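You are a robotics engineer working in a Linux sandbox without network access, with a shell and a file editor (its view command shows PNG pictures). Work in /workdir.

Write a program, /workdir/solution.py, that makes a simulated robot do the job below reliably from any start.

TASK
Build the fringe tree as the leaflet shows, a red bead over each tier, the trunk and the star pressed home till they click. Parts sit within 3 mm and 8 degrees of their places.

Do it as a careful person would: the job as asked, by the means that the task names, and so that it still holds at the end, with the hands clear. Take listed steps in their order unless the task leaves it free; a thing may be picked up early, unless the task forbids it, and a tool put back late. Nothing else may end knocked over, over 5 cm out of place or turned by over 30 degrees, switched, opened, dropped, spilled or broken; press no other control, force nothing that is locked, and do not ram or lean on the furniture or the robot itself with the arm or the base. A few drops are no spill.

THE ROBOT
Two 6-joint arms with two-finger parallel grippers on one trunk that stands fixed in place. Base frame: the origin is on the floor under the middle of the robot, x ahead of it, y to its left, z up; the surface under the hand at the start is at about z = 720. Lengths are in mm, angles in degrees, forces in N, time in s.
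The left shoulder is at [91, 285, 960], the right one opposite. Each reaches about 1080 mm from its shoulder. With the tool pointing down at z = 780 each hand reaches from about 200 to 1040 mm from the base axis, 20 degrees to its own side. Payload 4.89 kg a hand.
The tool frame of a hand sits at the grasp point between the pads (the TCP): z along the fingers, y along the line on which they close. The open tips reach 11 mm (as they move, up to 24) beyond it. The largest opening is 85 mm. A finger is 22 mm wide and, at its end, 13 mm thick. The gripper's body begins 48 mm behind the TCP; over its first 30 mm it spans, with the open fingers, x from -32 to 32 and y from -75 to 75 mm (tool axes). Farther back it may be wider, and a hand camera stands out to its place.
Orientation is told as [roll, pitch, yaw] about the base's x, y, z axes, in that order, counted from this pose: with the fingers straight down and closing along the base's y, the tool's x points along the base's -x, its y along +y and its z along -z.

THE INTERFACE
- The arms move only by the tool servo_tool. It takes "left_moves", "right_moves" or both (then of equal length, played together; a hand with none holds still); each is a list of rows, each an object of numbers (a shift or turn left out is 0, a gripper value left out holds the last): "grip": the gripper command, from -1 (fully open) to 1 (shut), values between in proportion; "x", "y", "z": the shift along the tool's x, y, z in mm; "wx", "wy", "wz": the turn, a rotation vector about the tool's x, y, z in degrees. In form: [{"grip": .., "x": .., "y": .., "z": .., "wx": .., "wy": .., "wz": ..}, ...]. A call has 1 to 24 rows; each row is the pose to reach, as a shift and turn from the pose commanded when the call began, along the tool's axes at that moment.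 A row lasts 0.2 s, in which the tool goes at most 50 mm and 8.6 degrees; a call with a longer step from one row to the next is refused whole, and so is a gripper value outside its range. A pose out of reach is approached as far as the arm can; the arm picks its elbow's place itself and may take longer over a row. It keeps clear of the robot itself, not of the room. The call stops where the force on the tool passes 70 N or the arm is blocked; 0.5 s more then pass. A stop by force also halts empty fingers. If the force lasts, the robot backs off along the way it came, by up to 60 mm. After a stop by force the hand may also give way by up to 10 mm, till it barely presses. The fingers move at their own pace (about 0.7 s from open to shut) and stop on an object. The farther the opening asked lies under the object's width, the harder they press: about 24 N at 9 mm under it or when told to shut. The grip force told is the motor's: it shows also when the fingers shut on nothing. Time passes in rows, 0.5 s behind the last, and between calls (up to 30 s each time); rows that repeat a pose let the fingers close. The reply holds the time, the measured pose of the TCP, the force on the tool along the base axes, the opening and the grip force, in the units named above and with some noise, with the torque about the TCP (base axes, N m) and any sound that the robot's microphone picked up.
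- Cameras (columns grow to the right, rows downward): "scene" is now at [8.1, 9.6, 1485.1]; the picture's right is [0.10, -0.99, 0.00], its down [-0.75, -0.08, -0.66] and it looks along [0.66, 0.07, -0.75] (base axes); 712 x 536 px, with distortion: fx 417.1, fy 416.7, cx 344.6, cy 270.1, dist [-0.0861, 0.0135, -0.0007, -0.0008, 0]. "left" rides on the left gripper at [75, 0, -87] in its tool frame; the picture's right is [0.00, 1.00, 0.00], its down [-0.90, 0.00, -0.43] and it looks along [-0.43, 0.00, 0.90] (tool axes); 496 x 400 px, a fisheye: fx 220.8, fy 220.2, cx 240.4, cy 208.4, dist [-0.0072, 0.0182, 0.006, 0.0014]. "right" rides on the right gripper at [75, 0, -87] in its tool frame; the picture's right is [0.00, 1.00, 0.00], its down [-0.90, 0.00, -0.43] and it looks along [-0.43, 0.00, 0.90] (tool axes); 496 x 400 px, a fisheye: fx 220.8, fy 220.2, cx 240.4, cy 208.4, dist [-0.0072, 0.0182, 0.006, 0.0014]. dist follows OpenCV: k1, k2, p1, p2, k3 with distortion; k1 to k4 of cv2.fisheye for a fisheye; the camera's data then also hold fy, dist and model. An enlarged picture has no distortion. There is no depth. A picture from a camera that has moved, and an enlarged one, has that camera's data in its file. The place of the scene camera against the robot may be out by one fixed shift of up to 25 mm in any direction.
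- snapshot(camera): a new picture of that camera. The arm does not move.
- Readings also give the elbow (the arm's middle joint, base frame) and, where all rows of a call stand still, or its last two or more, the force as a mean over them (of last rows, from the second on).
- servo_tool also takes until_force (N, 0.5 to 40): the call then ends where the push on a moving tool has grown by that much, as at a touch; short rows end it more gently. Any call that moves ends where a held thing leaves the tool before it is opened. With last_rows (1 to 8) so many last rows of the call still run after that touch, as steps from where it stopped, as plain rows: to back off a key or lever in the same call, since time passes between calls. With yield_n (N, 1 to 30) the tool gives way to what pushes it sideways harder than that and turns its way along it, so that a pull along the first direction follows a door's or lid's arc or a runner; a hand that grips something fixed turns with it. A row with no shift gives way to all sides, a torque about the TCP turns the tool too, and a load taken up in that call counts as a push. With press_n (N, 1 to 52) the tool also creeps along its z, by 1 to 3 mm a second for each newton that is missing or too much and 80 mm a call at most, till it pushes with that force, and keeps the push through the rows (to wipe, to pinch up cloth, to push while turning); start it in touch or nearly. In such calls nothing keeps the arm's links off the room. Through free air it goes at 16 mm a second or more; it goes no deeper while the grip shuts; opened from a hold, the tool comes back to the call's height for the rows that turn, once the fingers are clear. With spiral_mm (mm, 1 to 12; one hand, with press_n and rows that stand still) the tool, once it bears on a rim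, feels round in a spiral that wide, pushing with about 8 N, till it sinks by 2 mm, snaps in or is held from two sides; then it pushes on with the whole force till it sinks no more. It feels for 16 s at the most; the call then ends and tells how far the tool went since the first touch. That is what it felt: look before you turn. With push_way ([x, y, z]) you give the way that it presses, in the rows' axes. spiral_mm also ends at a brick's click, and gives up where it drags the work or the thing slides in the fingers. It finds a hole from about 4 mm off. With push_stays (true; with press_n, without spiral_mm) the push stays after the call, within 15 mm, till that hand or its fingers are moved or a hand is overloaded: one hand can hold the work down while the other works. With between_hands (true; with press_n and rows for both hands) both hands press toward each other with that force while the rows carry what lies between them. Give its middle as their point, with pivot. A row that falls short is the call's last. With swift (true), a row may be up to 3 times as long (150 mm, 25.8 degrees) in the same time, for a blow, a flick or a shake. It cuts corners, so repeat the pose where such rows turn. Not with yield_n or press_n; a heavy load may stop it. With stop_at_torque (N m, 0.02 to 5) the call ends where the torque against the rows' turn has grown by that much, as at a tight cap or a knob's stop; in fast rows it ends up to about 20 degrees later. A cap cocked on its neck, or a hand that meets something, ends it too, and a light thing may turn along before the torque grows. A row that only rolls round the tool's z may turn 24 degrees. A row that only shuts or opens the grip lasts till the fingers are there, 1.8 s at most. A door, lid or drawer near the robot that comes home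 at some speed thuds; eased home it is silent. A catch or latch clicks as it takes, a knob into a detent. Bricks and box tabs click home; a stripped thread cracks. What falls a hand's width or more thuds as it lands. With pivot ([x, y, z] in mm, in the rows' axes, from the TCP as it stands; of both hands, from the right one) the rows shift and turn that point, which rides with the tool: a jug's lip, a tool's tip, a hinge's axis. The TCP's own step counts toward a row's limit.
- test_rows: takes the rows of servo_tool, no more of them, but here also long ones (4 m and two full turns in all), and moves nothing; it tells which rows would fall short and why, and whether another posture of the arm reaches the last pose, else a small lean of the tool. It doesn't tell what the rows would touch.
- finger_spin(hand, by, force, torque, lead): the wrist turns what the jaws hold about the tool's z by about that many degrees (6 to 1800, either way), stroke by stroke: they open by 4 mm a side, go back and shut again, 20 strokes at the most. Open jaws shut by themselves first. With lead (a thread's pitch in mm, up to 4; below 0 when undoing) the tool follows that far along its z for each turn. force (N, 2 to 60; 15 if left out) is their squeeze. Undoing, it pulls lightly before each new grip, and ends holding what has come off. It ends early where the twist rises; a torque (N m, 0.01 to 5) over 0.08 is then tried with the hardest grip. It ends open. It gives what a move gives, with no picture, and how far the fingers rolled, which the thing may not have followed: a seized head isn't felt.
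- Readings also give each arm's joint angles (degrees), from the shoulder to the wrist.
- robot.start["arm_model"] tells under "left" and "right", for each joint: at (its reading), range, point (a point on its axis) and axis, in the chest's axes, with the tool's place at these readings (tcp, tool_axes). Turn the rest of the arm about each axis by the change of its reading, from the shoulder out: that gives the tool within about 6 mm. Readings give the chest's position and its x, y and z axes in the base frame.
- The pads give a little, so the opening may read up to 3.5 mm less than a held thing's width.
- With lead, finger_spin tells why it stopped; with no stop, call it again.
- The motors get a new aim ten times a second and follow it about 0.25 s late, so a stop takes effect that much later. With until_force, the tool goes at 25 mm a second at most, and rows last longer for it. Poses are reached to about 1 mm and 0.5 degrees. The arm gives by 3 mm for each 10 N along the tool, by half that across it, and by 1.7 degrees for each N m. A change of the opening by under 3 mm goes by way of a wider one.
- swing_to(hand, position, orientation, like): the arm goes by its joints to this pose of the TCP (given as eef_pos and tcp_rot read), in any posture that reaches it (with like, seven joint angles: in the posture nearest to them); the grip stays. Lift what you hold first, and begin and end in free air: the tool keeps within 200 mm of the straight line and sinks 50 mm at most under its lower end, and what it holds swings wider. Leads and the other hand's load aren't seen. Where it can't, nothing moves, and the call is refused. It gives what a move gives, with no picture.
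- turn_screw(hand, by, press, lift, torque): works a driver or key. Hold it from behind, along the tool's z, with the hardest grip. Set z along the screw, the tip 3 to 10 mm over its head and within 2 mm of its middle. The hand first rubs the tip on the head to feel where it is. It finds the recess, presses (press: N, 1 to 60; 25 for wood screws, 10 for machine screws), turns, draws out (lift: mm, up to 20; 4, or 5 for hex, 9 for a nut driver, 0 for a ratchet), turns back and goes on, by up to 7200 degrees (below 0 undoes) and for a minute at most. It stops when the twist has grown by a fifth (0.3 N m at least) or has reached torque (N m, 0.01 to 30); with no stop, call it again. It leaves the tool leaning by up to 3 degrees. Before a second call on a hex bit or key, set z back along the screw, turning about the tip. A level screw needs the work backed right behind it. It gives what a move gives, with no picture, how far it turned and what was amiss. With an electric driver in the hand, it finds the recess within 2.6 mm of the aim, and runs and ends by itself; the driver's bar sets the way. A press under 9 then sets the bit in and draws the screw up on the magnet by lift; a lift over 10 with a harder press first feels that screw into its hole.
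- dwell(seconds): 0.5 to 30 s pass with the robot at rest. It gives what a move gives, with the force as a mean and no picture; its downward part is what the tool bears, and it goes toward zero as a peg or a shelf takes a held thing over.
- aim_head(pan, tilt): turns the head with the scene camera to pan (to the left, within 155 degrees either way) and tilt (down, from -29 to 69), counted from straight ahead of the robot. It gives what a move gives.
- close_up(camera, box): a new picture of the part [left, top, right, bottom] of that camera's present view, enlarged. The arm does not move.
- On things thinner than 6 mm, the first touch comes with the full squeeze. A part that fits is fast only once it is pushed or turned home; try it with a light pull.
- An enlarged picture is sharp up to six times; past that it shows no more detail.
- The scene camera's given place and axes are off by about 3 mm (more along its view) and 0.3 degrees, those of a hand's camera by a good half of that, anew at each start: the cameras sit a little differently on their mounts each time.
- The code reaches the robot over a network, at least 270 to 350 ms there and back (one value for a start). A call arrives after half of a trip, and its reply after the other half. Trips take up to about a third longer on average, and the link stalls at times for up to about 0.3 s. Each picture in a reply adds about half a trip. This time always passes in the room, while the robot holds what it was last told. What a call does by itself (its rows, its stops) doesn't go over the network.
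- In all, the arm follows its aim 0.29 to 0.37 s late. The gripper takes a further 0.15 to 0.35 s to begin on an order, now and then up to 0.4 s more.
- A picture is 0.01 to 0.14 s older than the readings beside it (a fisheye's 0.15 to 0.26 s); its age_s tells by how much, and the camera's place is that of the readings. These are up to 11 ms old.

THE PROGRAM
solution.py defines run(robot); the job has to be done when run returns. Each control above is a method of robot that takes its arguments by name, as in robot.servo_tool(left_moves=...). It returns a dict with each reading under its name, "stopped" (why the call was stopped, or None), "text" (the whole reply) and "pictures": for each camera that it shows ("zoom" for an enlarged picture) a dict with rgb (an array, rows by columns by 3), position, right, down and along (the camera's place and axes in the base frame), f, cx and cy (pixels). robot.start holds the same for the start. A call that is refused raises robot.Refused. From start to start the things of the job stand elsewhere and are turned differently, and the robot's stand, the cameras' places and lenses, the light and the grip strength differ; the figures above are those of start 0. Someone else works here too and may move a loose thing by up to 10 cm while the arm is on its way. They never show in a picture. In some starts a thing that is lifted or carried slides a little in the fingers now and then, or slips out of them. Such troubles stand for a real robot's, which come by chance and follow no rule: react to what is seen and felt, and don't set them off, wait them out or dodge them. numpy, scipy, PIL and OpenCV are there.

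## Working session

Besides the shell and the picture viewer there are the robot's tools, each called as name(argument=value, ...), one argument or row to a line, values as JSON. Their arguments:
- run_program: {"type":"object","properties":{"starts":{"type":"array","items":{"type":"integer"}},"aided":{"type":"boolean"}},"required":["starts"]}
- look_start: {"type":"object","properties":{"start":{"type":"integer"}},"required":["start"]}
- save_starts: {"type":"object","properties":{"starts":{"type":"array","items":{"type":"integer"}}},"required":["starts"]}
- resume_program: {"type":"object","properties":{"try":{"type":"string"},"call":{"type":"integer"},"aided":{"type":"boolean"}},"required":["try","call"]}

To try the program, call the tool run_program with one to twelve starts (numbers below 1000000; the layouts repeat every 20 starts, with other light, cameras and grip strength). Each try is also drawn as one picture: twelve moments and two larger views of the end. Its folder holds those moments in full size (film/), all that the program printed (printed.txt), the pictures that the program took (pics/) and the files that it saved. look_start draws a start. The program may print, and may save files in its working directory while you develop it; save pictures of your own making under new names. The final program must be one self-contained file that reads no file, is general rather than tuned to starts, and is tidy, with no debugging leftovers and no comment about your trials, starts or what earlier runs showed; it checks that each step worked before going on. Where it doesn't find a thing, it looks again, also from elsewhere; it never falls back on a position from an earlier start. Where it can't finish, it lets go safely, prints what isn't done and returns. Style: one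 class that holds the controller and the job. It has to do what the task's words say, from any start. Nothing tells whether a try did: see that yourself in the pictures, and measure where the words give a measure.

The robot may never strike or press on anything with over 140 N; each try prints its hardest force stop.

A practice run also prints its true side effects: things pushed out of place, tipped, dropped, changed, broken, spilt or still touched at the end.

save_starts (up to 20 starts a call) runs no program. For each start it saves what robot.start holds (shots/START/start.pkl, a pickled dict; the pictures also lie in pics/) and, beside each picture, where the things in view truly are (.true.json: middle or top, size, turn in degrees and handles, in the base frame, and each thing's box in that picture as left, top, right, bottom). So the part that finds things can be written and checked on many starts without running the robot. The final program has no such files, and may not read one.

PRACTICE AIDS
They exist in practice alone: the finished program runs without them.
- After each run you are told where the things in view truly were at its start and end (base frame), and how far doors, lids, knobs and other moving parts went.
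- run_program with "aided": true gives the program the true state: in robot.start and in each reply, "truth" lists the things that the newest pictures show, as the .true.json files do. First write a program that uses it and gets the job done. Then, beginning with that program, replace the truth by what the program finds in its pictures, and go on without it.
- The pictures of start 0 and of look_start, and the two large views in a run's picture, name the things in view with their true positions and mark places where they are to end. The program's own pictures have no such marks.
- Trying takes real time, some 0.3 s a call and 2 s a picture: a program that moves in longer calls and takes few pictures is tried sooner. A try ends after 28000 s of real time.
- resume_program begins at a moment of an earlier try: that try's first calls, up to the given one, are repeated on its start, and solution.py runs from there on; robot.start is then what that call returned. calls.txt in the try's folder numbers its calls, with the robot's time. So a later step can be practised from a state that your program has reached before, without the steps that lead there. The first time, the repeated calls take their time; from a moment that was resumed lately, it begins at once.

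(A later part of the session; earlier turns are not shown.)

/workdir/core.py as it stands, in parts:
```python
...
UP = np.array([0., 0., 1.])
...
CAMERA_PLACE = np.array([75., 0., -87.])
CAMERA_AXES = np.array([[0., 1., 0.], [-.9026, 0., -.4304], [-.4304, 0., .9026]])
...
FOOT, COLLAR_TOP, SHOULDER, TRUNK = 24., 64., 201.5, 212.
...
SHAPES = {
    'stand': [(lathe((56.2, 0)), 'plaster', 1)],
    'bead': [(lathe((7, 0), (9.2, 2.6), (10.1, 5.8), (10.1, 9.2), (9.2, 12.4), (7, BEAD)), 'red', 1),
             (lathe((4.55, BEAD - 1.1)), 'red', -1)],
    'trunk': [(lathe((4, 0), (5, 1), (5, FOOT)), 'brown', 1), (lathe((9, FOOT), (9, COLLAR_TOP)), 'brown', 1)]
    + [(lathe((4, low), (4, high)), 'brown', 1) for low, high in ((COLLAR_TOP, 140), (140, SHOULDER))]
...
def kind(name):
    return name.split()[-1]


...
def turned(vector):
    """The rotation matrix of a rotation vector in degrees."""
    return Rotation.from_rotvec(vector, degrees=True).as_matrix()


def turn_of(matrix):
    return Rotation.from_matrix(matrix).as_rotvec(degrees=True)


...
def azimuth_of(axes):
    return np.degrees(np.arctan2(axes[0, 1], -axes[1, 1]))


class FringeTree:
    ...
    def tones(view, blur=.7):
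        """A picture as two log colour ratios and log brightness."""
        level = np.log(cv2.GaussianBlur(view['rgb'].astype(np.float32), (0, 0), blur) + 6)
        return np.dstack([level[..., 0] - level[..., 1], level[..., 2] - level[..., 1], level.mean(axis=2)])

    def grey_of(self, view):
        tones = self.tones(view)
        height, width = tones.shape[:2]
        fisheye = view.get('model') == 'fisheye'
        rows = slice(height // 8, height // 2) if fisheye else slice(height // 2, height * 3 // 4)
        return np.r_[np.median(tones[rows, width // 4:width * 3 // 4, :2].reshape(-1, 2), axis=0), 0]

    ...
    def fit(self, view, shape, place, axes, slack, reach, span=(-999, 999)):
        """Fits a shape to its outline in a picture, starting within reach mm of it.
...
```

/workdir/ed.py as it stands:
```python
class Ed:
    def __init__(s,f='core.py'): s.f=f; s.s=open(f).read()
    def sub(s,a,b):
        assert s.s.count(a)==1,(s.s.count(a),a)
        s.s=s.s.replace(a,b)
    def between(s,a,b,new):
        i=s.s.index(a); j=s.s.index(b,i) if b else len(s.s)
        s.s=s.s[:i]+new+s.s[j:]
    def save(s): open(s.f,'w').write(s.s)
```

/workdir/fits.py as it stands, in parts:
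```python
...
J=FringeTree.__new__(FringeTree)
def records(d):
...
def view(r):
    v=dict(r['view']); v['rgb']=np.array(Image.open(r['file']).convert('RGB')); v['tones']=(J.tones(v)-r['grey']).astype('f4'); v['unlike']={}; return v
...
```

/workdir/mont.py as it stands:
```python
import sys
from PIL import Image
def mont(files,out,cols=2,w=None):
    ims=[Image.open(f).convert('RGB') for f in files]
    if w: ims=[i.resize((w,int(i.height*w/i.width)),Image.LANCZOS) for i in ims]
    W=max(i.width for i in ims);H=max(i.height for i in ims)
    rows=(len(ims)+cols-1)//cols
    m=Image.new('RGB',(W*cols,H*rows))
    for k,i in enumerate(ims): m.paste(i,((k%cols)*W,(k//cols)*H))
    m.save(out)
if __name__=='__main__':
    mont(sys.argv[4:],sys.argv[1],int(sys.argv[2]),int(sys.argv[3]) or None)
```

View /workdir/m1.png

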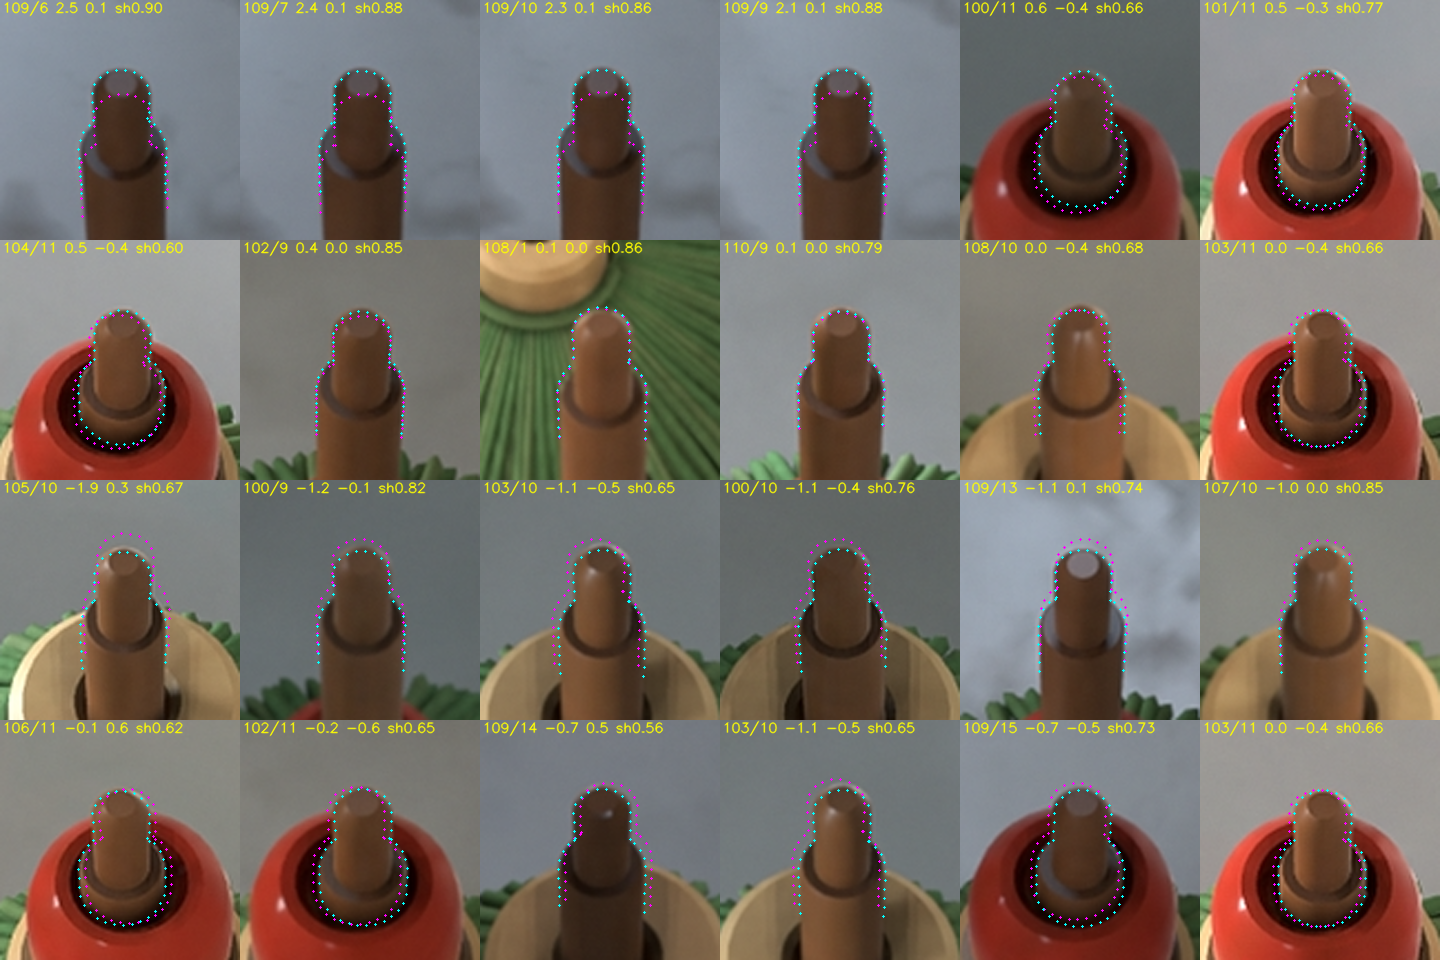

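```bash
cd /workdir && cat > t_bead.py <<'E'
import glob,json
from fits import *
def load(st,n):
    d='runs/026_start%d/pics/'%st
    v0=json.load(open(d+'000_left.json')); v0['rgb']=np.array(Image.open(d+'000_left.png').convert('RGB')); grey=J.grey_of(v0)
    f=d+'%03d_zoom.json'%n
    v=json.load(open(f)); v['place']=np.array(v['position']); v['axes']=np.array([v['right'],v['down'],v['along']])
    v['rgb']=np.array(Image.open(f[:-4]+'png').convert('RGB'))
    v['tones']=(J.tones(v)-grey).astype('f4'); v['unlike']={}
    tool=(CAMERA_AXES.T@v['axes']).T; v['hand']=(v['place']-tool@CAMERA_PLACE,tool,20.7)
    return v
ims=[]
for n in (239,246,279,308,315,133,159):
    v=load(109,n); o,tool,_=v['hand']; o=o+np.array([-.15,-.1,-2.7])@v['axes']*-1
    axes=turned(UP*azimuth_of(tool)); p=o+tool@[-11.2,0,25.3]
    for sx in (.5,8):
        q,ax,share=J.fit(v,SHAPES['bead'],p,axes,(4,1.5,1.5,sx,5,.01),7,(-999,SHOULDER))
        print(n,sx,(axes.T@(q-p)).round(1),turn_of(axes.T@ax).round(1),round(share,2))
for r in records('runs/027_start109'):
    if r['caller']=='inspect' and r['name']=='bead':
        v=view(r); a=list(r['args']); 
        for sx in (.5,8):
            s=list(a[2]); s[3]=sx; q,ax,share=J.fit(v,SHAPES['bead'],a[0],a[1],s,*a[3:]); print(r['n'],sx,(a[1].T@(q-a[0])).round(1),turn_of(a[1].T@ax).round(1),round(share,2))
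E
python t_bead.py
```

```text
239 0.5 [-1.4  0.8 -0.5] [-0.3 -1.9 -0. ] 0.9
239 8 [-1.4  0.6 -0.5] [-1.4 -1.8  0. ] 0.93
246 0.5 [-1.5  0.8 -0.2] [-0.2 -0.4 -0. ] 0.89
246 8 [-1.5  0.6 -0.3] [-1.2 -0.4 -0. ] 0.91
279 0.5 [-5.3 -0.7  0.3] [ 0.1 -2.1 -0. ] 0.7
279 8 [-5.5  1.3 -0.1] [ 8.5 -1.  -0. ] 0.95
308 0.5 [0.  0.6 0.3] [-0.  -2.5  0. ] 0.93
308 8 [0.  0.6 0.2] [-0.3 -2.5  0. ] 0.93
315 0.5 [0.  0.6 0.3] [-0. -0.  0.] 0.94
315 8 [0.  0.6 0.3] [-0.1 -0.   0. ] 0.94
133 0.5 [-0.4  0.7  0.9] [-0. -0.  0.] 0.89
133 8 [-0.4  0.6  0.9] [-0.3 -0.1  0. ] 0.9
159 0.5 [0. 0. 0.] [0. 0. 0.] 0.0
159 8 [0. 0. 0.] [0. 0. 0.] 0.0
100 0.5 [1.4 0.5 0.4] [ 0.  -2.7  0. ] 0.93
100 8 [1.4 0.5 0.4] [ 0.2 -2.6  0. ] 0.94
112 0.5 [-0.2 -0.4 -0.2] [-0.1 -2.8  0. ] 0.87
112 8 [-0.2 -0.4 -0.3] [-0.4 -2.9  0. ] 0.87
124 0.5 [ 1.2 -0.1  0.3] [-0.1 -2.5  0. ] 0.94
124 8 [ 1.3 -0.2  0.3] [-0.3 -2.5  0. ] 0.95
126 0.5 [-0.1 -0.   0.1] [-0.  0.  0.] 0.93
126 8 [-0.1 -0.1  0.1] [-0.2 -0.   0. ] 0.94
144 0.5 [ 1.   0.4 -0.4] [-0.1 -3.6 -0. ] 0.8
144 8 [ 1.   0.3 -0.5] [-0.6 -3.6 -0. ] 0.81
162 0.5 [ 0.9  0.3 -0. ] [-0.  -2.1 -0. ] 0.88
162 8 [ 0.9  0.4 -0. ] [ 0.1 -2.1 -0. ] 0.87
```

```bash
cd /workdir && cat > e3.py <<'E'
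from ed import Ed
e=Ed()
e.sub("8 if name == 'fallen bead' else .5, 5, .01)","8 if kind(name) == 'bead' else .5, 5, .01)")
e.save()
E
python e3.py && awk 'length>120' core.py | wc -l && cp core.py solution.py && cp core.py core_v7.py && diff core_v6.py solution.py
```

```text
0
636a637,645
>     def sharpest(self, view, shape, place, span):
>         """The place close by, at the same height, that lays an outline on the sharpest edges of any colour."""
>         points, normals, _ = self.outline(view, shape, place, LEVEL, span)
>         places = place + [(x, y, 0) for x, y in itertools.product(np.arange(-3.6, 3.7, .15), repeat=2)]
>         spots = self.project(view, (places[:, None] + points).reshape(-1, 3)).reshape(len(places), -1, 2)
>         level = np.log(view['rgb'].astype(np.float32) + 6)
>         contrast = self.sample(level, spots + normals * 1.2) - self.sample(level, spots - normals * 1.2)
>         return places[np.sqrt(np.linalg.norm(contrast, axis=2)).sum(axis=1).argmax()]
> 
1118c1127
<         slack = (4, .5, 1.5 if name in ('bead', *TIERS) else 3, 8 if name == 'fallen bead' else .5, 5, .01)
---
>         slack = (4, .5, 1.5 if name in ('bead', *TIERS) else 3, 8 if kind(name) == 'bead' else .5, 5, .01)
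1159,1162c1168,1171
<         """Measures the top of the trunk with the hand camera."""
<         view = self.zoom(self.hand, self.on_trunk(TRUNK - 15), 40)
<         foot, _, share = self.fit(view, treetop(self.done, TRUNK - 75), self.on_trunk(0), LEVEL,
<                                   (30, 30, .01, .01, .01, .01), 12, (TRUNK - 74, TRUNK))
---
>         """Measures the top of the trunk with the hand camera: by colour, then by edges, as a sheen may grey it."""
>         view, shape = self.zoom(self.hand, self.on_trunk(TRUNK - 15), 40), treetop(self.done, TRUNK - 75)
>         foot, _, share = self.fit(view, shape, self.on_trunk(0), LEVEL, (30, 30, .01, .01, .01, .01), 12,
>                                   (TRUNK - 74, TRUNK))
1165c1174
<         self.stand = foot + UP * FOOT
---
>         self.stand = self.sharpest(view, shape[:2], foot, (SHOULDER - 8, TRUNK)) + UP * FOOT
```

run_program(
  starts=[109,112,113,114,115,116,117,118,119,120,121,122],
  aided=false,
)

```text
start 109: the program ran to its end; ended at 682 s after 333 calls; force stops 0; side effects: none; picture: runs/028_start109/film.png
truly, at the start (base frame, mm): tree stand middle [525.0, 100.0, 743.0], turned -90.0 degrees; largest fringe tier middle [713.0, 13.0, 744.0], turned -81.0 degrees; spacer bead middle [339.0, 302.0, 727.0], turned -52.0 degrees; large fringe tier middle [621.0, 257.0, 742.0], turned 111.0 degrees; spacer bead middle [306.0, 201.0, 727.0], turned -38.0 degrees; medium fringe tier middle [454.0, -51.0, 740.0], turned 146.0 degrees; spacer bead middle [370.0, 106.0, 727.0], turned -124.0 degrees; small fringe tier middle [380.0, 437.0, 738.0], turned -140.0 degrees; spacer bead middle [434.0, 302.0, 727.0], turned -165.0 degrees; smallest fringe tier middle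 [283.0, -131.0, 736.0], turned 123.0 degrees; spacer bead middle [467.0, 217.0, 727.0], turned -163.0 degrees; tree trunk middle [589.0, -222.0, 832.0], turned -116.0 degrees; wooden star middle [517.0, -187.0, 779.0], turned -116.0 degrees; trunk holder middle [553.0, -204.0, 740.0], turned -116.0 degrees; tree leaflet middle [829.0, 360.0, 853.0], turned -90.0 degrees; blue cord arch middle [565.0, 621.0, 770.0], turned 0.0 degrees
truly, at the end (base frame, mm): tree stand middle [526.0, 100.0, 743.0], turned -90.0 degrees; largest fringe tier middle [525.0, 100.0, 794.0], turned -80.0 degrees; spacer bead middle [526.0, 100.0, 933.0], turned -42.0 degrees; large fringe tier middle [526.0, 100.0, 823.0], turned 61.0 degrees; spacer bead middle [526.0, 100.0, 907.0], turned -37.0 degrees; medium fringe tier middle [526.0, 100.0, 852.0], turned 148.0 degrees; spacer bead middle [526.0, 100.0, 853.0], turned -133.0 degrees; small fringe tier middle [526.0, 100.0, 881.0], turned -143.0 degrees; spacer bead middle [526.0, 100.0, 880.0], turned -114.0 degrees; smallest fringe tier middle [526.0, 100.0, 910.0], turned 123.0 degrees; spacer bead middle [526.0, 100.0, 826.0], turned -158.0 degrees; tree trunk middle [526.0, 100.0, 848.0], turned -95.0 degrees; wooden star middle [526.0, 100.0, 973.0], turned -90.0 degrees; orange cord arch middle [565.0, 709.0, 798.0], turned 0.0 degrees; green cord arch middle [565.0, 665.0, 784.0], turned 0.0 degrees; blue cord arch middle [565.0, 621.0, 770.0], turned 0.0 degrees
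the medium tier slipped out of the fingers

start 112: the program ran to its end; ended at 610 s after 293 calls; force stops 0; side effects: none; picture: runs/028_start112/film.png
truly, at the start (base frame, mm): tree stand middle [598.0, 110.0, 743.0], turned 6.0 degrees; largest fringe tier middle [581.0, -105.0, 744.0], turned -90.0 degrees; spacer bead middle [732.0, 150.0, 727.0], turned -40.0 degrees; large fringe tier middle [376.0, 375.0, 742.0], turned -33.0 degrees; spacer bead middle [457.0, 129.0, 727.0], turned -43.0 degrees; medium fringe tier middle [303.0, -125.0, 740.0], turned -116.0 degrees; spacer bead middle [449.0, -56.0, 727.0], turned -98.0 degrees; small fringe tier middle [631.0, 353.0, 738.0], turned -118.0 degrees; spacer bead middle [520.0, 337.0, 727.0], turned 67.0 degrees; smallest fringe tier middle [891.0, -133.0, 736.0], turned -45.0 degrees; spacer bead middle [478.0, 180.0, 727.0], turned -99.0 degrees; tree trunk middle [631.0, -243.0, 832.0], turned -81.0 degrees; wooden star middle [552.0, -255.0, 779.0], turned -81.0 degrees; trunk holder middle [592.0, -249.0, 740.0], turned -81.0 degrees; tree leaflet middle [867.0, 348.0, 853.0], turned -89.0 degrees
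truly, at the end (base frame, mm): tree stand middle [598.0, 111.0, 743.0], turned 6.0 degrees; largest fringe tier middle [597.0, 111.0, 794.0], turned -85.0 degrees; spacer bead middle [732.0, 150.0, 727.0], turned -40.0 degrees; large fringe tier middle [597.0, 111.0, 823.0], turned -33.0 degrees; spacer bead middle [597.0, 111.0, 853.0], turned -44.0 degrees; medium fringe tier middle [597.0, 111.0, 852.0], turned -126.0 degrees; spacer bead middle [598.0, 110.0, 880.0], turned -180.0 degrees; small fringe tier middle [597.0, 111.0, 881.0], turned -149.0 degrees; spacer bead middle [597.0, 111.0, 907.0], turned 97.0 degrees; smallest fringe tier middle [597.0, 111.0, 910.0], turned -46.0 degrees; spacer bead middle [597.0, 111.0, 826.0], turned -101.0 degrees; tree trunk middle [598.0, 111.0, 848.0], turned -91.0 degrees; wooden star middle [552.0, -255.0, 779.0], turned -81.0 degrees; orange cord arch middle [615.0, 709.0, 798.0], turned 0.0 degrees; green cord arch middle [615.0, 665.0, 784.0], turned 0.0 degrees; blue cord arch middle [615.0, 621.0, 770.0], turned 0.0 degrees
no arm can get at the bead
no arm can get at the bead
no arm can get at the bead
no arm can get at the bead
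no arm can get at the bead
no arm can get at the bead
no arm can get at the bead
not mounted: bead, star

start 113: the program ran to its end; ended at 707 s after 330 calls; force stops 0; side effects: none; picture: runs/028_start113/film.png
truly, at the start (base frame, mm): tree stand middle [667.0, 61.0, 743.0], turned -109.0 degrees; largest fringe tier middle [856.0, -10.0, 744.0], turned 4.0 degrees; spacer bead middle [431.0, 175.0, 727.0], turned -5.0 degrees; large fringe tier middle [710.0, 247.0, 742.0], turned 123.0 degrees; spacer bead middle [511.0, 27.0, 727.0], turned -26.0 degrees; medium fringe tier middle [557.0, -113.0, 740.0], turned 12.0 degrees; spacer bead middle [554.0, 211.0, 727.0], turned 75.0 degrees; small fringe tier middle [682.0, 437.0, 738.0], turned 168.0 degrees; spacer bead middle [473.0, 326.0, 727.0], turned -68.0 degrees; smallest fringe tier middle [678.0, -123.0, 736.0], turned 60.0 degrees; spacer bead middle [762.0, 458.0, 727.0], turned -153.0 degrees; tree trunk middle [758.0, -243.0, 832.0], turned -91.0 degrees; wooden star middle [678.0, -241.0, 779.0], turned -91.0 degrees; blue cord arch middle [665.0, 621.0, 770.0], turned 0.0 degrees; trunk holder middle [718.0, -242.0, 740.0], turned -91.0 degrees; green cord arch middle [665.0, 665.0, 784.0], turned 0.0 degrees
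truly, at the end (base frame, mm): tree stand middle [667.0, 60.0, 743.0], turned -109.0 degrees; largest fringe tier middle [667.0, 61.0, 794.0], turned 3.0 degrees; spacer bead middle [667.0, 60.0, 907.0], turned -7.0 degrees; large fringe tier middle [666.0, 61.0, 823.0], turned 122.0 degrees; spacer bead middle [667.0, 60.0, 826.0], turned -33.0 degrees; medium fringe tier middle [666.0, 60.0, 852.0], turned -49.0 degrees; spacer bead middle [666.0, 60.0, 853.0], turned 75.0 degrees; small fringe tier middle [667.0, 60.0, 881.0], turned 137.0 degrees; spacer bead middle [666.0, 60.0, 880.0], turned -59.0 degrees; smallest fringe tier middle [667.0, 60.0, 910.0], turned 59.0 degrees; spacer bead middle [666.0, 60.0, 933.0], turned 164.0 degrees; tree trunk middle [667.0, 60.0, 848.0], turned -81.0 degrees; wooden star middle [667.0, 60.0, 973.0], turned -90.0 degrees; orange cord arch middle [665.0, 709.0, 798.0], turned 0.0 degrees; green cord arch middle [665.0, 665.0, 784.0], turned 0.0 degrees; blue cord arch middle [665.0, 621.0, 770.0], turned 0.0 degrees
the bead did not reach its seat

start 114: the program ran to its end; ended at 682 s after 331 calls; force stops 0; side effects: none; picture: runs/028_start114/film.png
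truly, at the start (base frame, mm): tree stand middle [458.0, 91.0, 743.0], turned 126.0 degrees; largest fringe tier middle [676.0, -177.0, 744.0], turned 124.0 degrees; spacer bead middle [410.0, -127.0, 727.0], turned 158.0 degrees; large fringe tier middle [690.0, 170.0, 742.0], turned 127.0 degrees; spacer bead middle [509.0, -34.0, 727.0], turned 169.0 degrees; medium fringe tier middle [628.0, 6.0, 740.0], turned 152.0 degrees; spacer bead middle [527.0, 312.0, 727.0], turned 107.0 degrees; small fringe tier middle [609.0, 343.0, 738.0], turned -169.0 degrees; spacer bead middle [457.0, 239.0, 727.0], turned -160.0 degrees; smallest fringe tier middle [447.0, -388.0, 736.0], turned 165.0 degrees; spacer bead middle [458.0, 310.0, 727.0], turned -7.0 degrees; tree trunk middle [739.0, -356.0, 832.0], turned -104.0 degrees; wooden star middle [661.0, -337.0, 779.0], turned -104.0 degrees; tree leaflet middle [881.0, 263.0, 853.0], turned -91.0 degrees; blue cord arch middle [615.0, 521.0, 770.0], turned 0.0 degrees; trunk holder middle [700.0, -347.0, 740.0], turned -104.0 degrees
truly, at the end (base frame, mm): tree stand middle [458.0, 91.0, 743.0], turned 126.0 degrees; largest fringe tier middle [458.0, 92.0, 794.0], turned 134.0 degrees; spacer bead middle [458.0, 92.0, 880.0], turned 104.0 degrees; large fringe tier middle [457.0, 92.0, 823.0], turned 66.0 degrees; spacer bead middle [457.0, 91.0, 826.0], turned 169.0 degrees; medium fringe tier middle [457.0, 92.0, 852.0], turned 159.0 degrees; spacer bead middle [458.0, 91.0, 933.0], turned 88.0 degrees; small fringe tier middle [458.0, 92.0, 881.0], turned 111.0 degrees; spacer bead middle [458.0, 92.0, 853.0], turned -157.0 degrees; smallest fringe tier middle [457.0, 91.0, 910.0], turned 164.0 degrees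; spacer bead middle [458.0, 92.0, 907.0], turned -24.0 degrees; tree trunk middle [458.0, 91.0, 848.0], turned -84.0 degrees; wooden star middle [458.0, 91.0, 973.0], turned -90.0 degrees; orange cord arch middle [615.0, 609.0, 798.0], turned 0.0 degrees; green cord arch middle [615.0, 565.0, 784.0], turned 0.0 degrees; blue cord arch middle [615.0, 521.0, 770.0], turned 0.0 degrees

start 115: the program ran to its end; ended at 679 s after 326 calls; force stops 0; side effects: none; picture: runs/028_start115/film.png
truly, at the start (base frame, mm): tree stand middle [656.0, 86.0, 743.0], turned 66.0 degrees; largest fringe tier middle [857.0, -7.0, 744.0], turned 117.0 degrees; spacer bead middle [506.0, 111.0, 727.0], turned 149.0 degrees; large fringe tier middle [680.0, 269.0, 742.0], turned 133.0 degrees; spacer bead middle [459.0, 106.0, 727.0], turned -118.0 degrees; medium fringe tier middle [454.0, -28.0, 740.0], turned -131.0 degrees; spacer bead middle [670.0, 412.0, 727.0], turned -9.0 degrees; small fringe tier middle [570.0, 420.0, 738.0], turned -14.0 degrees; spacer bead middle [479.0, 153.0, 727.0], turned 88.0 degrees; smallest fringe tier middle [752.0, -169.0, 736.0], turned -79.0 degrees; spacer bead middle [440.0, 252.0, 727.0], turned 149.0 degrees; tree trunk middle [586.0, -230.0, 832.0], turned -122.0 degrees; wooden star middle [518.0, -187.0, 779.0], turned -122.0 degrees; trunk holder middle [552.0, -209.0, 740.0], turned -122.0 degrees; tree leaflet middle [879.0, 360.0, 853.0], turned -90.0 degrees; blue cord arch middle [615.0, 621.0, 770.0], turned 0.0 degrees
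truly, at the end (base frame, mm): tree stand middle [655.0, 86.0, 743.0], turned 66.0 degrees; largest fringe tier middle [655.0, 87.0, 794.0], turned 137.0 degrees; spacer bead middle [655.0, 86.0, 853.0], turned 162.0 degrees; large fringe tier middle [655.0, 86.0, 823.0], turned 133.0 degrees; spacer bead middle [656.0, 86.0, 880.0], turned -115.0 degrees; medium fringe tier middle [655.0, 86.0, 852.0], turned -170.0 degrees; spacer bead middle [655.0, 86.0, 933.0], turned 84.0 degrees; small fringe tier middle [655.0, 86.0, 881.0], turned -64.0 degrees; spacer bead middle [655.0, 86.0, 826.0], turned 90.0 degrees; smallest fringe tier middle [655.0, 86.0, 910.0], turned -76.0 degrees; spacer bead middle [655.0, 87.0, 907.0], turned -164.0 degrees; tree trunk middle [655.0, 86.0, 848.0], turned -100.0 degrees; wooden star middle [655.0, 86.0, 973.0], turned -90.0 degrees; orange cord arch middle [615.0, 709.0, 798.0], turned 0.0 degrees; green cord arch middle [615.0, 665.0, 784.0], turned 0.0 degrees; blue cord arch middle [615.0, 621.0, 770.0], turned 0.0 degrees

start 116: the program ran to its end; ended at 698 s after 321 calls; force stops 0; side effects: none; picture: runs/028_start116/film.png
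truly, at the start (base frame, mm): tree stand middle [534.0, 22.0, 743.0], turned 10.0 degrees; largest fringe tier middle [782.0, -67.0, 744.0], turned 34.0 degrees; spacer bead middle [356.0, -94.0, 727.0], turned -65.0 degrees; large fringe tier middle [360.0, 397.0, 742.0], turned 171.0 degrees; spacer bead middle [651.0, 84.0, 727.0], turned 86.0 degrees; medium fringe tier middle [329.0, 23.0, 740.0], turned -68.0 degrees; spacer bead middle [606.0, 433.0, 727.0], turned -106.0 degrees; small fringe tier middle [560.0, 286.0, 738.0], turned 58.0 degrees; spacer bead middle [320.0, 246.0, 727.0], turned 48.0 degrees; smallest fringe tier middle [373.0, -255.0, 736.0], turned 120.0 degrees; spacer bead middle [368.0, 184.0, 727.0], turned -66.0 degrees; tree trunk middle [688.0, -276.0, 832.0], turned -117.0 degrees; wooden star middle [616.0, -240.0, 779.0], turned -117.0 degrees; tree leaflet middle [825.0, 347.0, 853.0], turned -88.0 degrees; blue cord arch middle [565.0, 571.0, 770.0], turned 0.0 degrees; green cord arch middle [565.0, 615.0, 784.0], turned 0.0 degrees
truly, at the end (base frame, mm): tree stand middle [534.0, 22.0, 743.0], turned 10.0 degrees; largest fringe tier middle [534.0, 22.0, 794.0], turned 34.0 degrees; spacer bead middle [534.0, 21.0, 826.0], turned -74.0 degrees; large fringe tier middle [534.0, 21.0, 823.0], turned 171.0 degrees; spacer bead middle [534.0, 21.0, 933.0], turned 87.0 degrees; medium fringe tier middle [534.0, 22.0, 852.0], turned -68.0 degrees; spacer bead middle [534.0, 21.0, 907.0], turned -104.0 degrees; small fringe tier middle [534.0, 21.0, 881.0], turned 58.0 degrees; spacer bead middle [535.0, 22.0, 880.0], turned 39.0 degrees; smallest fringe tier middle [535.0, 21.0, 910.0], turned 122.0 degrees; spacer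 bead middle [534.0, 21.0, 853.0], turned -38.0 degrees; tree trunk middle [534.0, 22.0, 848.0], turned -107.0 degrees; wooden star middle [534.0, 22.0, 973.0], turned -90.0 degrees; orange cord arch middle [565.0, 659.0, 798.0], turned 0.0 degrees; green cord arch middle [565.0, 615.0, 784.0], turned 0.0 degrees; blue cord arch middle [565.0, 571.0, 770.0], turned 0.0 degrees

start 117: the program ran to its end; ended at 680 s after 324 calls; force stops 0; side effects: none; picture: runs/028_start117/film.png
truly, at the start (base frame, mm): tree stand middle [590.0, 100.0, 743.0], turned -89.0 degrees; largest fringe tier middle [766.0, -41.0, 744.0], turned 125.0 degrees; spacer bead middle [446.0, 333.0, 727.0], turned 28.0 degrees; large fringe tier middle [564.0, 266.0, 742.0], turned -13.0 degrees; spacer bead middle [430.0, 106.0, 727.0], turned -175.0 degrees; medium fringe tier middle [556.0, -81.0, 740.0], turned 49.0 degrees; spacer bead middle [452.0, -56.0, 727.0], turned 137.0 degrees; small fringe tier middle [695.0, 427.0, 738.0], turned -28.0 degrees; spacer bead middle [346.0, 434.0, 727.0], turned -98.0 degrees; smallest fringe tier middle [384.0, -229.0, 736.0], turned 41.0 degrees; spacer bead middle [729.0, 266.0, 727.0], turned -93.0 degrees; tree trunk middle [698.0, -247.0, 832.0], turned -65.0 degrees; wooden star middle [626.0, -281.0, 779.0], turned -65.0 degrees; trunk holder middle [662.0, -264.0, 740.0], turned -65.0 degrees; tree leaflet middle [879.0, 360.0, 853.0], turned -90.0 degrees
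truly, at the end (base frame, mm): tree stand middle [590.0, 100.0, 743.0], turned -89.0 degrees; largest fringe tier middle [590.0, 100.0, 794.0], turned 125.0 degrees; spacer bead middle [590.0, 101.0, 907.0], turned 31.0 degrees; large fringe tier middle [590.0, 100.0, 823.0], turned -13.0 degrees; spacer bead middle [590.0, 100.0, 826.0], turned -177.0 degrees; medium fringe tier middle [590.0, 101.0, 852.0], turned 50.0 degrees; spacer bead middle [590.0, 101.0, 880.0], turned 106.0 degrees; small fringe tier middle [590.0, 101.0, 881.0], turned -58.0 degrees; spacer bead middle [590.0, 101.0, 933.0], turned -100.0 degrees; smallest fringe tier middle [591.0, 101.0, 910.0], turned 42.0 degrees; spacer bead middle [590.0, 101.0, 853.0], turned -107.0 degrees; tree trunk middle [590.0, 100.0, 848.0], turned -86.0 degrees; wooden star middle [590.0, 100.0, 973.0], turned -90.0 degrees; orange cord arch middle [615.0, 709.0, 798.0], turned 0.0 degrees; green cord arch middle [615.0, 665.0, 784.0], turned 0.0 degrees; blue cord arch middle [615.0, 621.0, 770.0], turned 0.0 degrees

start 118: the program ran to its end; ended at 680 s after 317 calls; force stops 0; side effects: none; picture: runs/028_start118/film.png
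truly, at the start (base frame, mm): tree stand middle [437.0, 95.0, 743.0], turned -125.0 degrees; largest fringe tier middle [420.0, -277.0, 744.0], turned -71.0 degrees; spacer bead middle [583.0, 180.0, 727.0], turned -68.0 degrees; large fringe tier middle [569.0, 292.0, 742.0], turned 93.0 degrees; spacer bead middle [684.0, 181.0, 727.0], turned -81.0 degrees; medium fringe tier middle [791.0, 21.0, 740.0], turned 83.0 degrees; spacer bead middle [427.0, 212.0, 727.0], turned -39.0 degrees; small fringe tier middle [353.0, 410.0, 738.0], turned 116.0 degrees; spacer bead middle [571.0, 59.0, 727.0], turned -177.0 degrees; smallest fringe tier middle [592.0, -240.0, 736.0], turned -154.0 degrees; spacer bead middle [472.0, 433.0, 727.0], turned 176.0 degrees; tree trunk middle [614.0, -87.0, 832.0], turned -59.0 degrees; wooden star middle [545.0, -128.0, 779.0], turned -59.0 degrees; trunk holder middle [579.0, -107.0, 740.0], turned -59.0 degrees; tree leaflet middle [819.0, 425.0, 853.0], turned -93.0 degrees; blue cord arch middle [565.0, 621.0, 770.0], turned 0.0 degrees
truly, at the end (base frame, mm): tree stand middle [437.0, 95.0, 743.0], turned -125.0 degrees; largest fringe tier middle [437.0, 95.0, 794.0], turned -70.0 degrees; spacer bead middle [437.0, 95.0, 853.0], turned -88.0 degrees; large fringe tier middle [438.0, 95.0, 823.0], turned 82.0 degrees; spacer bead middle [437.0, 95.0, 907.0], turned -66.0 degrees; medium fringe tier middle [437.0, 95.0, 852.0], turned 83.0 degrees; spacer bead middle [437.0, 95.0, 826.0], turned -38.0 degrees; small fringe tier middle [437.0, 95.0, 881.0], turned 116.0 degrees; spacer bead middle [437.0, 95.0, 880.0], turned -177.0 degrees; smallest fringe tier middle [437.0, 95.0, 910.0], turned -155.0 degrees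; spacer bead middle [438.0, 95.0, 933.0], turned 178.0 degrees; tree trunk middle [437.0, 95.0, 848.0], turned -79.0 degrees; wooden star middle [437.0, 95.0, 973.0], turned -90.0 degrees; orange cord arch middle [565.0, 709.0, 798.0], turned 0.0 degrees; green cord arch middle [565.0, 665.0, 784.0], turned 0.0 degrees; blue cord arch middle [565.0, 621.0, 770.0], turned 0.0 degrees

start 119: the program ran to its end; ended at 701 s after 334 calls; force stops 0; side effects: none; picture: runs/028_start119/film.png
truly, at the start (base frame, mm): tree stand middle [381.0, 103.0, 743.0], turned -110.0 degrees; largest fringe tier middle [723.0, -108.0, 744.0], turned -142.0 degrees; spacer bead middle [491.0, 10.0, 727.0], turned 88.0 degrees; large fringe tier middle [597.0, 170.0, 742.0], turned 135.0 degrees; spacer bead middle [390.0, 267.0, 727.0], turned -54.0 degrees; medium fringe tier middle [458.0, -107.0, 740.0], turned 125.0 degrees; spacer bead middle [655.0, 352.0, 727.0], turned -68.0 degrees; small fringe tier middle [302.0, 307.0, 738.0], turned -45.0 degrees; spacer bead middle [482.0, 219.0, 727.0], turned 176.0 degrees; smallest fringe tier middle [438.0, -333.0, 736.0], turned 171.0 degrees; spacer bead middle [477.0, 380.0, 727.0], turned -99.0 degrees; tree trunk middle [615.0, -276.0, 832.0], turned -59.0 degrees; wooden star middle [546.0, -317.0, 779.0], turned -59.0 degrees; trunk holder middle [580.0, -297.0, 740.0], turned -59.0 degrees; blue cord arch middle [565.0, 521.0, 770.0], turned 0.0 degrees; tree leaflet middle [829.0, 260.0, 853.0], turned -90.0 degrees
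truly, at the end (base frame, mm): tree stand middle [382.0, 104.0, 743.0], turned -111.0 degrees; largest fringe tier middle [381.0, 105.0, 794.0], turned -129.0 degrees; spacer bead middle [382.0, 105.0, 826.0], turned 91.0 degrees; large fringe tier middle [382.0, 105.0, 823.0], turned 75.0 degrees; spacer bead middle [382.0, 104.0, 880.0], turned -66.0 degrees; medium fringe tier middle [381.0, 104.0, 852.0], turned 135.0 degrees; spacer bead middle [382.0, 105.0, 933.0], turned -167.0 degrees; small fringe tier middle [382.0, 104.0, 881.0], turned -43.0 degrees; spacer bead middle [382.0, 105.0, 853.0], turned 147.0 degrees; smallest fringe tier middle [382.0, 105.0, 910.0], turned 170.0 degrees; spacer bead middle [382.0, 104.0, 907.0], turned -100.0 degrees; tree trunk middle [382.0, 104.0, 848.0], turned -80.0 degrees; wooden star middle [382.0, 104.0, 973.0], turned -89.0 degrees; orange cord arch middle [565.0, 609.0, 798.0], turned 0.0 degrees; green cord arch middle [565.0, 565.0, 784.0], turned 0.0 degrees; blue cord arch middle [565.0, 521.0, 770.0], turned 0.0 degrees

start 120: the program ran to its end; ended at 648 s after 307 calls; force stops 0; side effects: none; picture: runs/028_start120/film.png
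truly, at the start (base frame, mm): tree stand middle [543.0, 151.0, 743.0], turned 165.0 degrees; largest fringe tier middle [713.0, 34.0, 744.0], turned 86.0 degrees; spacer bead middle [562.0, 281.0, 727.0], turned -162.0 degrees; large fringe tier middle [723.0, 222.0, 742.0], turned 47.0 degrees; spacer bead middle [436.0, 297.0, 727.0], turned 3.0 degrees; medium fringe tier middle [453.0, -21.0, 740.0], turned -76.0 degrees; spacer bead middle [753.0, 436.0, 727.0], turned -37.0 degrees; small fringe tier middle [635.0, 418.0, 738.0], turned 132.0 degrees; spacer bead middle [523.0, 406.0, 727.0], turned 92.0 degrees; smallest fringe tier middle [401.0, -136.0, 736.0], turned -179.0 degrees; spacer bead middle [513.0, 352.0, 727.0], turned 69.0 degrees; tree trunk middle [826.0, -185.0, 832.0], turned -64.0 degrees; wooden star middle [754.0, -221.0, 779.0], turned -64.0 degrees; trunk holder middle [790.0, -203.0, 740.0], turned -64.0 degrees; blue cord arch middle [665.0, 621.0, 770.0], turned 0.0 degrees
truly, at the end (base frame, mm): tree stand middle [543.0, 151.0, 743.0], turned 165.0 degrees; largest fringe tier middle [544.0, 152.0, 794.0], turned 91.0 degrees; spacer bead middle [544.0, 151.0, 826.0], turned -159.0 degrees; large fringe tier middle [543.0, 151.0, 823.0], turned 27.0 degrees; spacer bead middle [544.0, 151.0, 853.0], turned 3.0 degrees; medium fringe tier middle [544.0, 151.0, 852.0], turned -75.0 degrees; spacer bead middle [544.0, 152.0, 933.0], turned -91.0 degrees; small fringe tier middle [543.0, 151.0, 881.0], turned 92.0 degrees; spacer bead middle [544.0, 151.0, 907.0], turned 44.0 degrees; smallest fringe tier middle [544.0, 152.0, 910.0], turned -179.0 degrees; spacer bead middle [544.0, 151.0, 880.0], turned 109.0 degrees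; tree trunk middle [543.0, 151.0, 848.0], turned 11.0 degrees; wooden star middle [543.0, 151.0, 973.0], turned -90.0 degrees; orange cord arch middle [665.0, 709.0, 798.0], turned 0.0 degrees; green cord arch middle [665.0, 665.0, 784.0], turned 0.0 degrees; blue cord arch middle [665.0, 621.0, 770.0], turned 0.0 degrees
the medium tier slipped out of the fingers

start 121: the program ran to its end; ended at 623 s after 303 calls; force stops 0; side effects: none; picture: runs/028_start121/film.png
truly, at the start (base frame, mm): tree stand middle [582.0, -63.0, 743.0], turned -172.0 degrees; largest fringe tier middle [865.0, -71.0, 744.0], turned 62.0 degrees; spacer bead middle [522.0, 124.0, 727.0], turned -34.0 degrees; large fringe tier middle [618.0, 139.0, 742.0], turned -172.0 degrees; spacer bead middle [465.0, 69.0, 727.0], turned -37.0 degrees; medium fringe tier middle [336.0, -102.0, 740.0], turned -14.0 degrees; spacer bead middle [500.0, 301.0, 727.0], turned -133.0 degrees; small fringe tier middle [682.0, 301.0, 738.0], turned -172.0 degrees; spacer bead middle [483.0, 200.0, 727.0], turned -14.0 degrees; smallest fringe tier middle [473.0, -219.0, 736.0], turned 21.0 degrees; spacer bead middle [462.0, 135.0, 727.0], turned 65.0 degrees; tree trunk middle [656.0, -308.0, 832.0], turned -97.0 degrees; wooden star middle [576.0, -298.0, 779.0], turned -97.0 degrees; trunk holder middle [616.0, -303.0, 740.0], turned -97.0 degrees; tree leaflet middle [879.0, 260.0, 853.0], turned -90.0 degrees; blue cord arch middle [615.0, 521.0, 770.0], turned 0.0 degrees
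truly, at the end (base frame, mm): tree stand middle [581.0, -63.0, 743.0], turned -172.0 degrees; largest fringe tier middle [581.0, -63.0, 794.0], turned 62.0 degrees; spacer bead middle [581.0, -63.0, 853.0], turned -33.0 degrees; large fringe tier middle [582.0, -64.0, 823.0], turned -172.0 degrees; spacer bead middle [581.0, -64.0, 826.0], turned -36.0 degrees; medium fringe tier middle [581.0, -64.0, 852.0], turned -14.0 degrees; spacer bead middle [581.0, -63.0, 933.0], turned -53.0 degrees; small fringe tier middle [582.0, -64.0, 881.0], turned 157.0 degrees; spacer bead middle [581.0, -63.0, 907.0], turned -13.0 degrees; smallest fringe tier middle [582.0, -63.0, 910.0], turned 19.0 degrees; spacer bead middle [582.0, -63.0, 880.0], turned 136.0 degrees; tree trunk middle [581.0, -63.0, 848.0], turned -157.0 degrees; wooden star middle [576.0, -298.0, 779.0], turned -97.0 degrees; orange cord arch middle [615.0, 609.0, 798.0], turned 0.0 degrees; green cord arch middle [615.0, 565.0, 784.0], turned 0.0 degrees; blue cord arch middle [615.0, 521.0, 770.0], turned 0.0 degrees
no arm can get at the star
no arm can get at the star
no arm can get at the star
no arm can get at the star
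no arm can get at the star
no arm can get at the star
no arm can get at the star
not mounted: star

start 122: the program ran to its end; ended at 772 s after 361 calls; force stops 0; side effects: none; picture: runs/028_start122/film.png
truly, at the start (base frame, mm): tree stand middle [533.0, 101.0, 743.0], turned 72.0 degrees; largest fringe tier middle [787.0, -120.0, 744.0], turned -97.0 degrees; spacer bead middle [769.0, -16.0, 727.0], turned -29.0 degrees; large fringe tier middle [719.0, 140.0, 742.0], turned 41.0 degrees; spacer bead middle [743.0, 397.0, 727.0], turned 159.0 degrees; medium fringe tier middle [613.0, -143.0, 740.0], turned 132.0 degrees; spacer bead middle [658.0, -40.0, 727.0], turned -145.0 degrees; small fringe tier middle [668.0, 298.0, 738.0], turned -174.0 degrees; spacer bead middle [471.0, 223.0, 727.0], turned 26.0 degrees; smallest fringe tier middle [425.0, -246.0, 736.0], turned -98.0 degrees; spacer bead middle [553.0, 371.0, 727.0], turned 46.0 degrees; tree trunk middle [666.0, -330.0, 832.0], turned -56.0 degrees; wooden star middle [600.0, -376.0, 779.0], turned -56.0 degrees; trunk holder middle [633.0, -353.0, 740.0], turned -56.0 degrees; tree leaflet middle [929.0, 260.0, 853.0], turned -90.0 degrees
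truly, at the end (base frame, mm): tree stand middle [534.0, 100.0, 743.0], turned 72.0 degrees; largest fringe tier middle [534.0, 100.0, 794.0], turned -96.0 degrees; spacer bead middle [533.0, 99.0, 880.0], turned -32.0 degrees; large fringe tier middle [533.0, 99.0, 823.0], turned 41.0 degrees; spacer bead middle [533.0, 99.0, 933.0], turned 161.0 degrees; medium fringe tier middle [534.0, 99.0, 852.0], turned 132.0 degrees; spacer bead middle [534.0, 99.0, 853.0], turned -127.0 degrees; small fringe tier middle [534.0, 99.0, 881.0], turned 134.0 degrees; spacer bead middle [533.0, 100.0, 826.0], turned 34.0 degrees; smallest fringe tier middle [534.0, 99.0, 910.0], turned -114.0 degrees; spacer bead middle [533.0, 99.0, 907.0], turned 6.0 degrees; tree trunk middle [534.0, 100.0, 848.0], turned -86.0 degrees; wooden star middle [534.0, 100.0, 973.0], turned -90.0 degrees; orange cord arch middle [665.0, 609.0, 798.0], turned 0.0 degrees; green cord arch middle [665.0, 565.0, 784.0], turned 0.0 degrees; blue cord arch middle [665.0, 521.0, 770.0], turned 0.0 degrees
the largest tier did not reach its seat
```

```bash
cd /workdir && for s in 112 121; do ls runs/028_start$s/pics | grep scene.png | tr '\n' ' '; echo; done; a=$(ls runs/028_start112/pics/*_scene.png); b=$(ls runs/028_start121/pics/*_scene.png); python mont.py m1.png 2 0 $(echo "$a" | sed -n 3p) $(echo "$a" | tail -1) $(echo "$b" | sed -n 3p) $(echo "$b" | tail -1); cat t_survey.py | head -60; cat t_plan.py | head -60
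```

```text
000_scene.png 005_scene.png 052_scene.png 092_scene.png 121_scene.png 150_scene.png 174_scene.png 199_scene.png 224_scene.png 247_scene.png 270_scene.png 291_scene.png 315_scene.png 318_scene.png 321_scene.png 324_scene.png 327_scene.png 330_scene.png 333_scene.png 
000_scene.png 005_scene.png 050_scene.png 090_scene.png 119_scene.png 148_scene.png 170_scene.png 193_scene.png 217_scene.png 240_scene.png 261_scene.png 282_scene.png 308_scene.png 330_scene.png 332_scene.png 334_scene.png 336_scene.png 338_scene.png 340_scene.png 342_scene.png 
import pickle,glob,json,time,sys
from core import *
from PIL import Image
class Fake:
    def __init__(s,n): s.start=pickle.load(open(f'shots/{n%20}/start.pkl','rb'))
NM={'spacer bead':'bead','tree trunk':'trunk','wooden star':'star','tree stand':'stand'}
def nm(t): return NM.get(t['name'],t['name'].replace(' fringe',''))
def anchors(j,v,T):
    tb=j.bare_table(v); out=[]
    for sort in PATCHES:
        P=j.patches(v,tb,sort); TT=[t for t in T if nm(t) in SHAPES and kind(nm(t))==sort]; s=''
        hit=set()
        for p in P:
            d=[np.linalg.norm(j.ground(v,[p],t['centre'][2] if sort!='trunk' else j.table+35)[0][:2]-t['centre'][:2]) for t in TT]
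            lim={'stand':80,'tier':35,'bead':12,'star':20,'trunk':90}[sort]
            if d and min(d)<lim: s+='+' if np.argmin(d) not in hit else '='; hit.add(np.argmin(d))
            else: s+='.'
        out.append('%s %s%s'%(sort,s,' MISS%d'%(len(TT)-len(hit)) if len(hit)<len(TT) else ''))
        if sort!='trunk':
            for t in TT:
                c=np.array(t['centre'],float)
                if sort=='stand': j.stand=np.r_[c[:2],j.table+46]
                else: j.things.append(dict(name=nm(t),place=c-UP*{'bead':7.5,'star':29}.get(sort,-10),axes=LEVEL))
    return ' | '.join(out)
if __name__=='__main__':
    from an import load
    for d in sorted(glob.glob('runs/013*')):
        n=int(d.split('start')[1]); j=FringeTree(Fake(n))
        from fits import records
        R=records(d); r=[r for r in R if r['caller']=='side_view'][0]; j.grey['scene']=r['grey']
        pic=load(sorted(glob.glob(d+'/pics/*_scene.png'))[2][:-4]); j.mount_error['scene'][:3]=r['view']['place']-r['view']['position']
        T=json.load(open(f'shots/{n}/pics/000_scene.true.json')); T=T['things'] if isinstance(T,dict) else T
        print(n,anchors(j,j.prepared(pic,'scene'),T))
    for n in (3,16,17,18,19,28):
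        o=pickle.load(open(f'runs/014_start{n}/out.pkl','rb'))
        for k,v in enumerate([o['scene']]+o['hand']):
            j=FringeTree(Fake(n)); j.table=o['table']; cam='scene' if k==0 else 'left' if k<3 else 'right'
            v['tones']=(j.tones(v)-o['grey'][cam]).astype('f4'); print(n,cam,anchors(j,v,o['truth']))
import pickle,glob,json,time,sys
from core import *
from an import load
NM={'spacer bead':'bead','tree trunk':'trunk','wooden star':'star','tree stand':'stand'}
def nm(t): return NM.get(t['name'],t['name'].replace(' fringe',''))
class Fake:
    def __init__(s,n): s.start=pickle.load(open(f'shots/{n%20}/start.pkl','rb'))
def setpose(j,hand,place,axes):
    j.state[hand+'_eef_pos']=list(place); j.state[hand+'_tcp_rot']=list(Rotation.from_matrix(axes@TOOL_DOWN.T).as_euler('xyz',degrees=True))
def parked(j):
    for h,s in HANDS.items(): setpose(j,h,j.arms[h]['base']+[540,s*150,240],leaning(180+s*100,0))
def world(n):
    j=FringeTree(Fake(n)); parked(j)
    T=json.load(open(f'shots/{n}/pics/000_scene.true.json'))['things']
    for t in T:
        c=np.array(t['centre'],float); name=nm(t)
        if name=='stand': j.stand=np.r_[c[:2],766]
        elif name in SHAPES:
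            z=next(w[2] for w in STANDING if w[0]==name)
            j.things.append(dict(name=name,propped=False,place=np.r_[c[:2],720+z],axes=turned(UP*t['yaw'])))
    tr,st=(j.loose(x)[0]['place'] for x in ('trunk','star'))
    j.holder=np.linspace(tr,st,3)
    return j,T
if __name__=='__main__':
    j,T=world(3)
    j.done=ORDER[:7]; j.things=j.loose('small tier')+j.loose('smallest tier')
    v=j.prepared(load('runs/015_start3/pics/394_scene'),'scene'); j.grey['scene']=j.grey_of(v); v=j.prepared(v,'scene')
    j.map_unknown(v,j.bare_table(v))
    th=j.things[0]
    for hand in HANDS:
        for pose in j.alike_poses(th):
            place,tool=j.grasp_pose(th['name'],*pose); hover=j.hover_pose(th['name'],*pose)
            e=j.skeleton(hand,place,tool)[1],j.skeleton(hand,*hover)[1]
            if min(e)>-.5:
                u=j.unknown; a=j.clearance(hand,place,tool,th),j.clearance(hand,*hover,th)
                j.unknown=u*0+500; b=j.clearance(hand,place,tool,th),j.clearance(hand,*hover,th); j.unknown=u
                print(hand,round(azimuth_of(tool)),np.round(e,2),np.round(a),np.round(b))
    cv2.imwrite('/tmp/a.png',cv2.resize(np.clip(np.hstack([j.unknown[...,k] for k in (0,3,8)]),0,255).astype('u1')[::-1,::-1],None,fx=2,fy=2,interpolation=0))
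```

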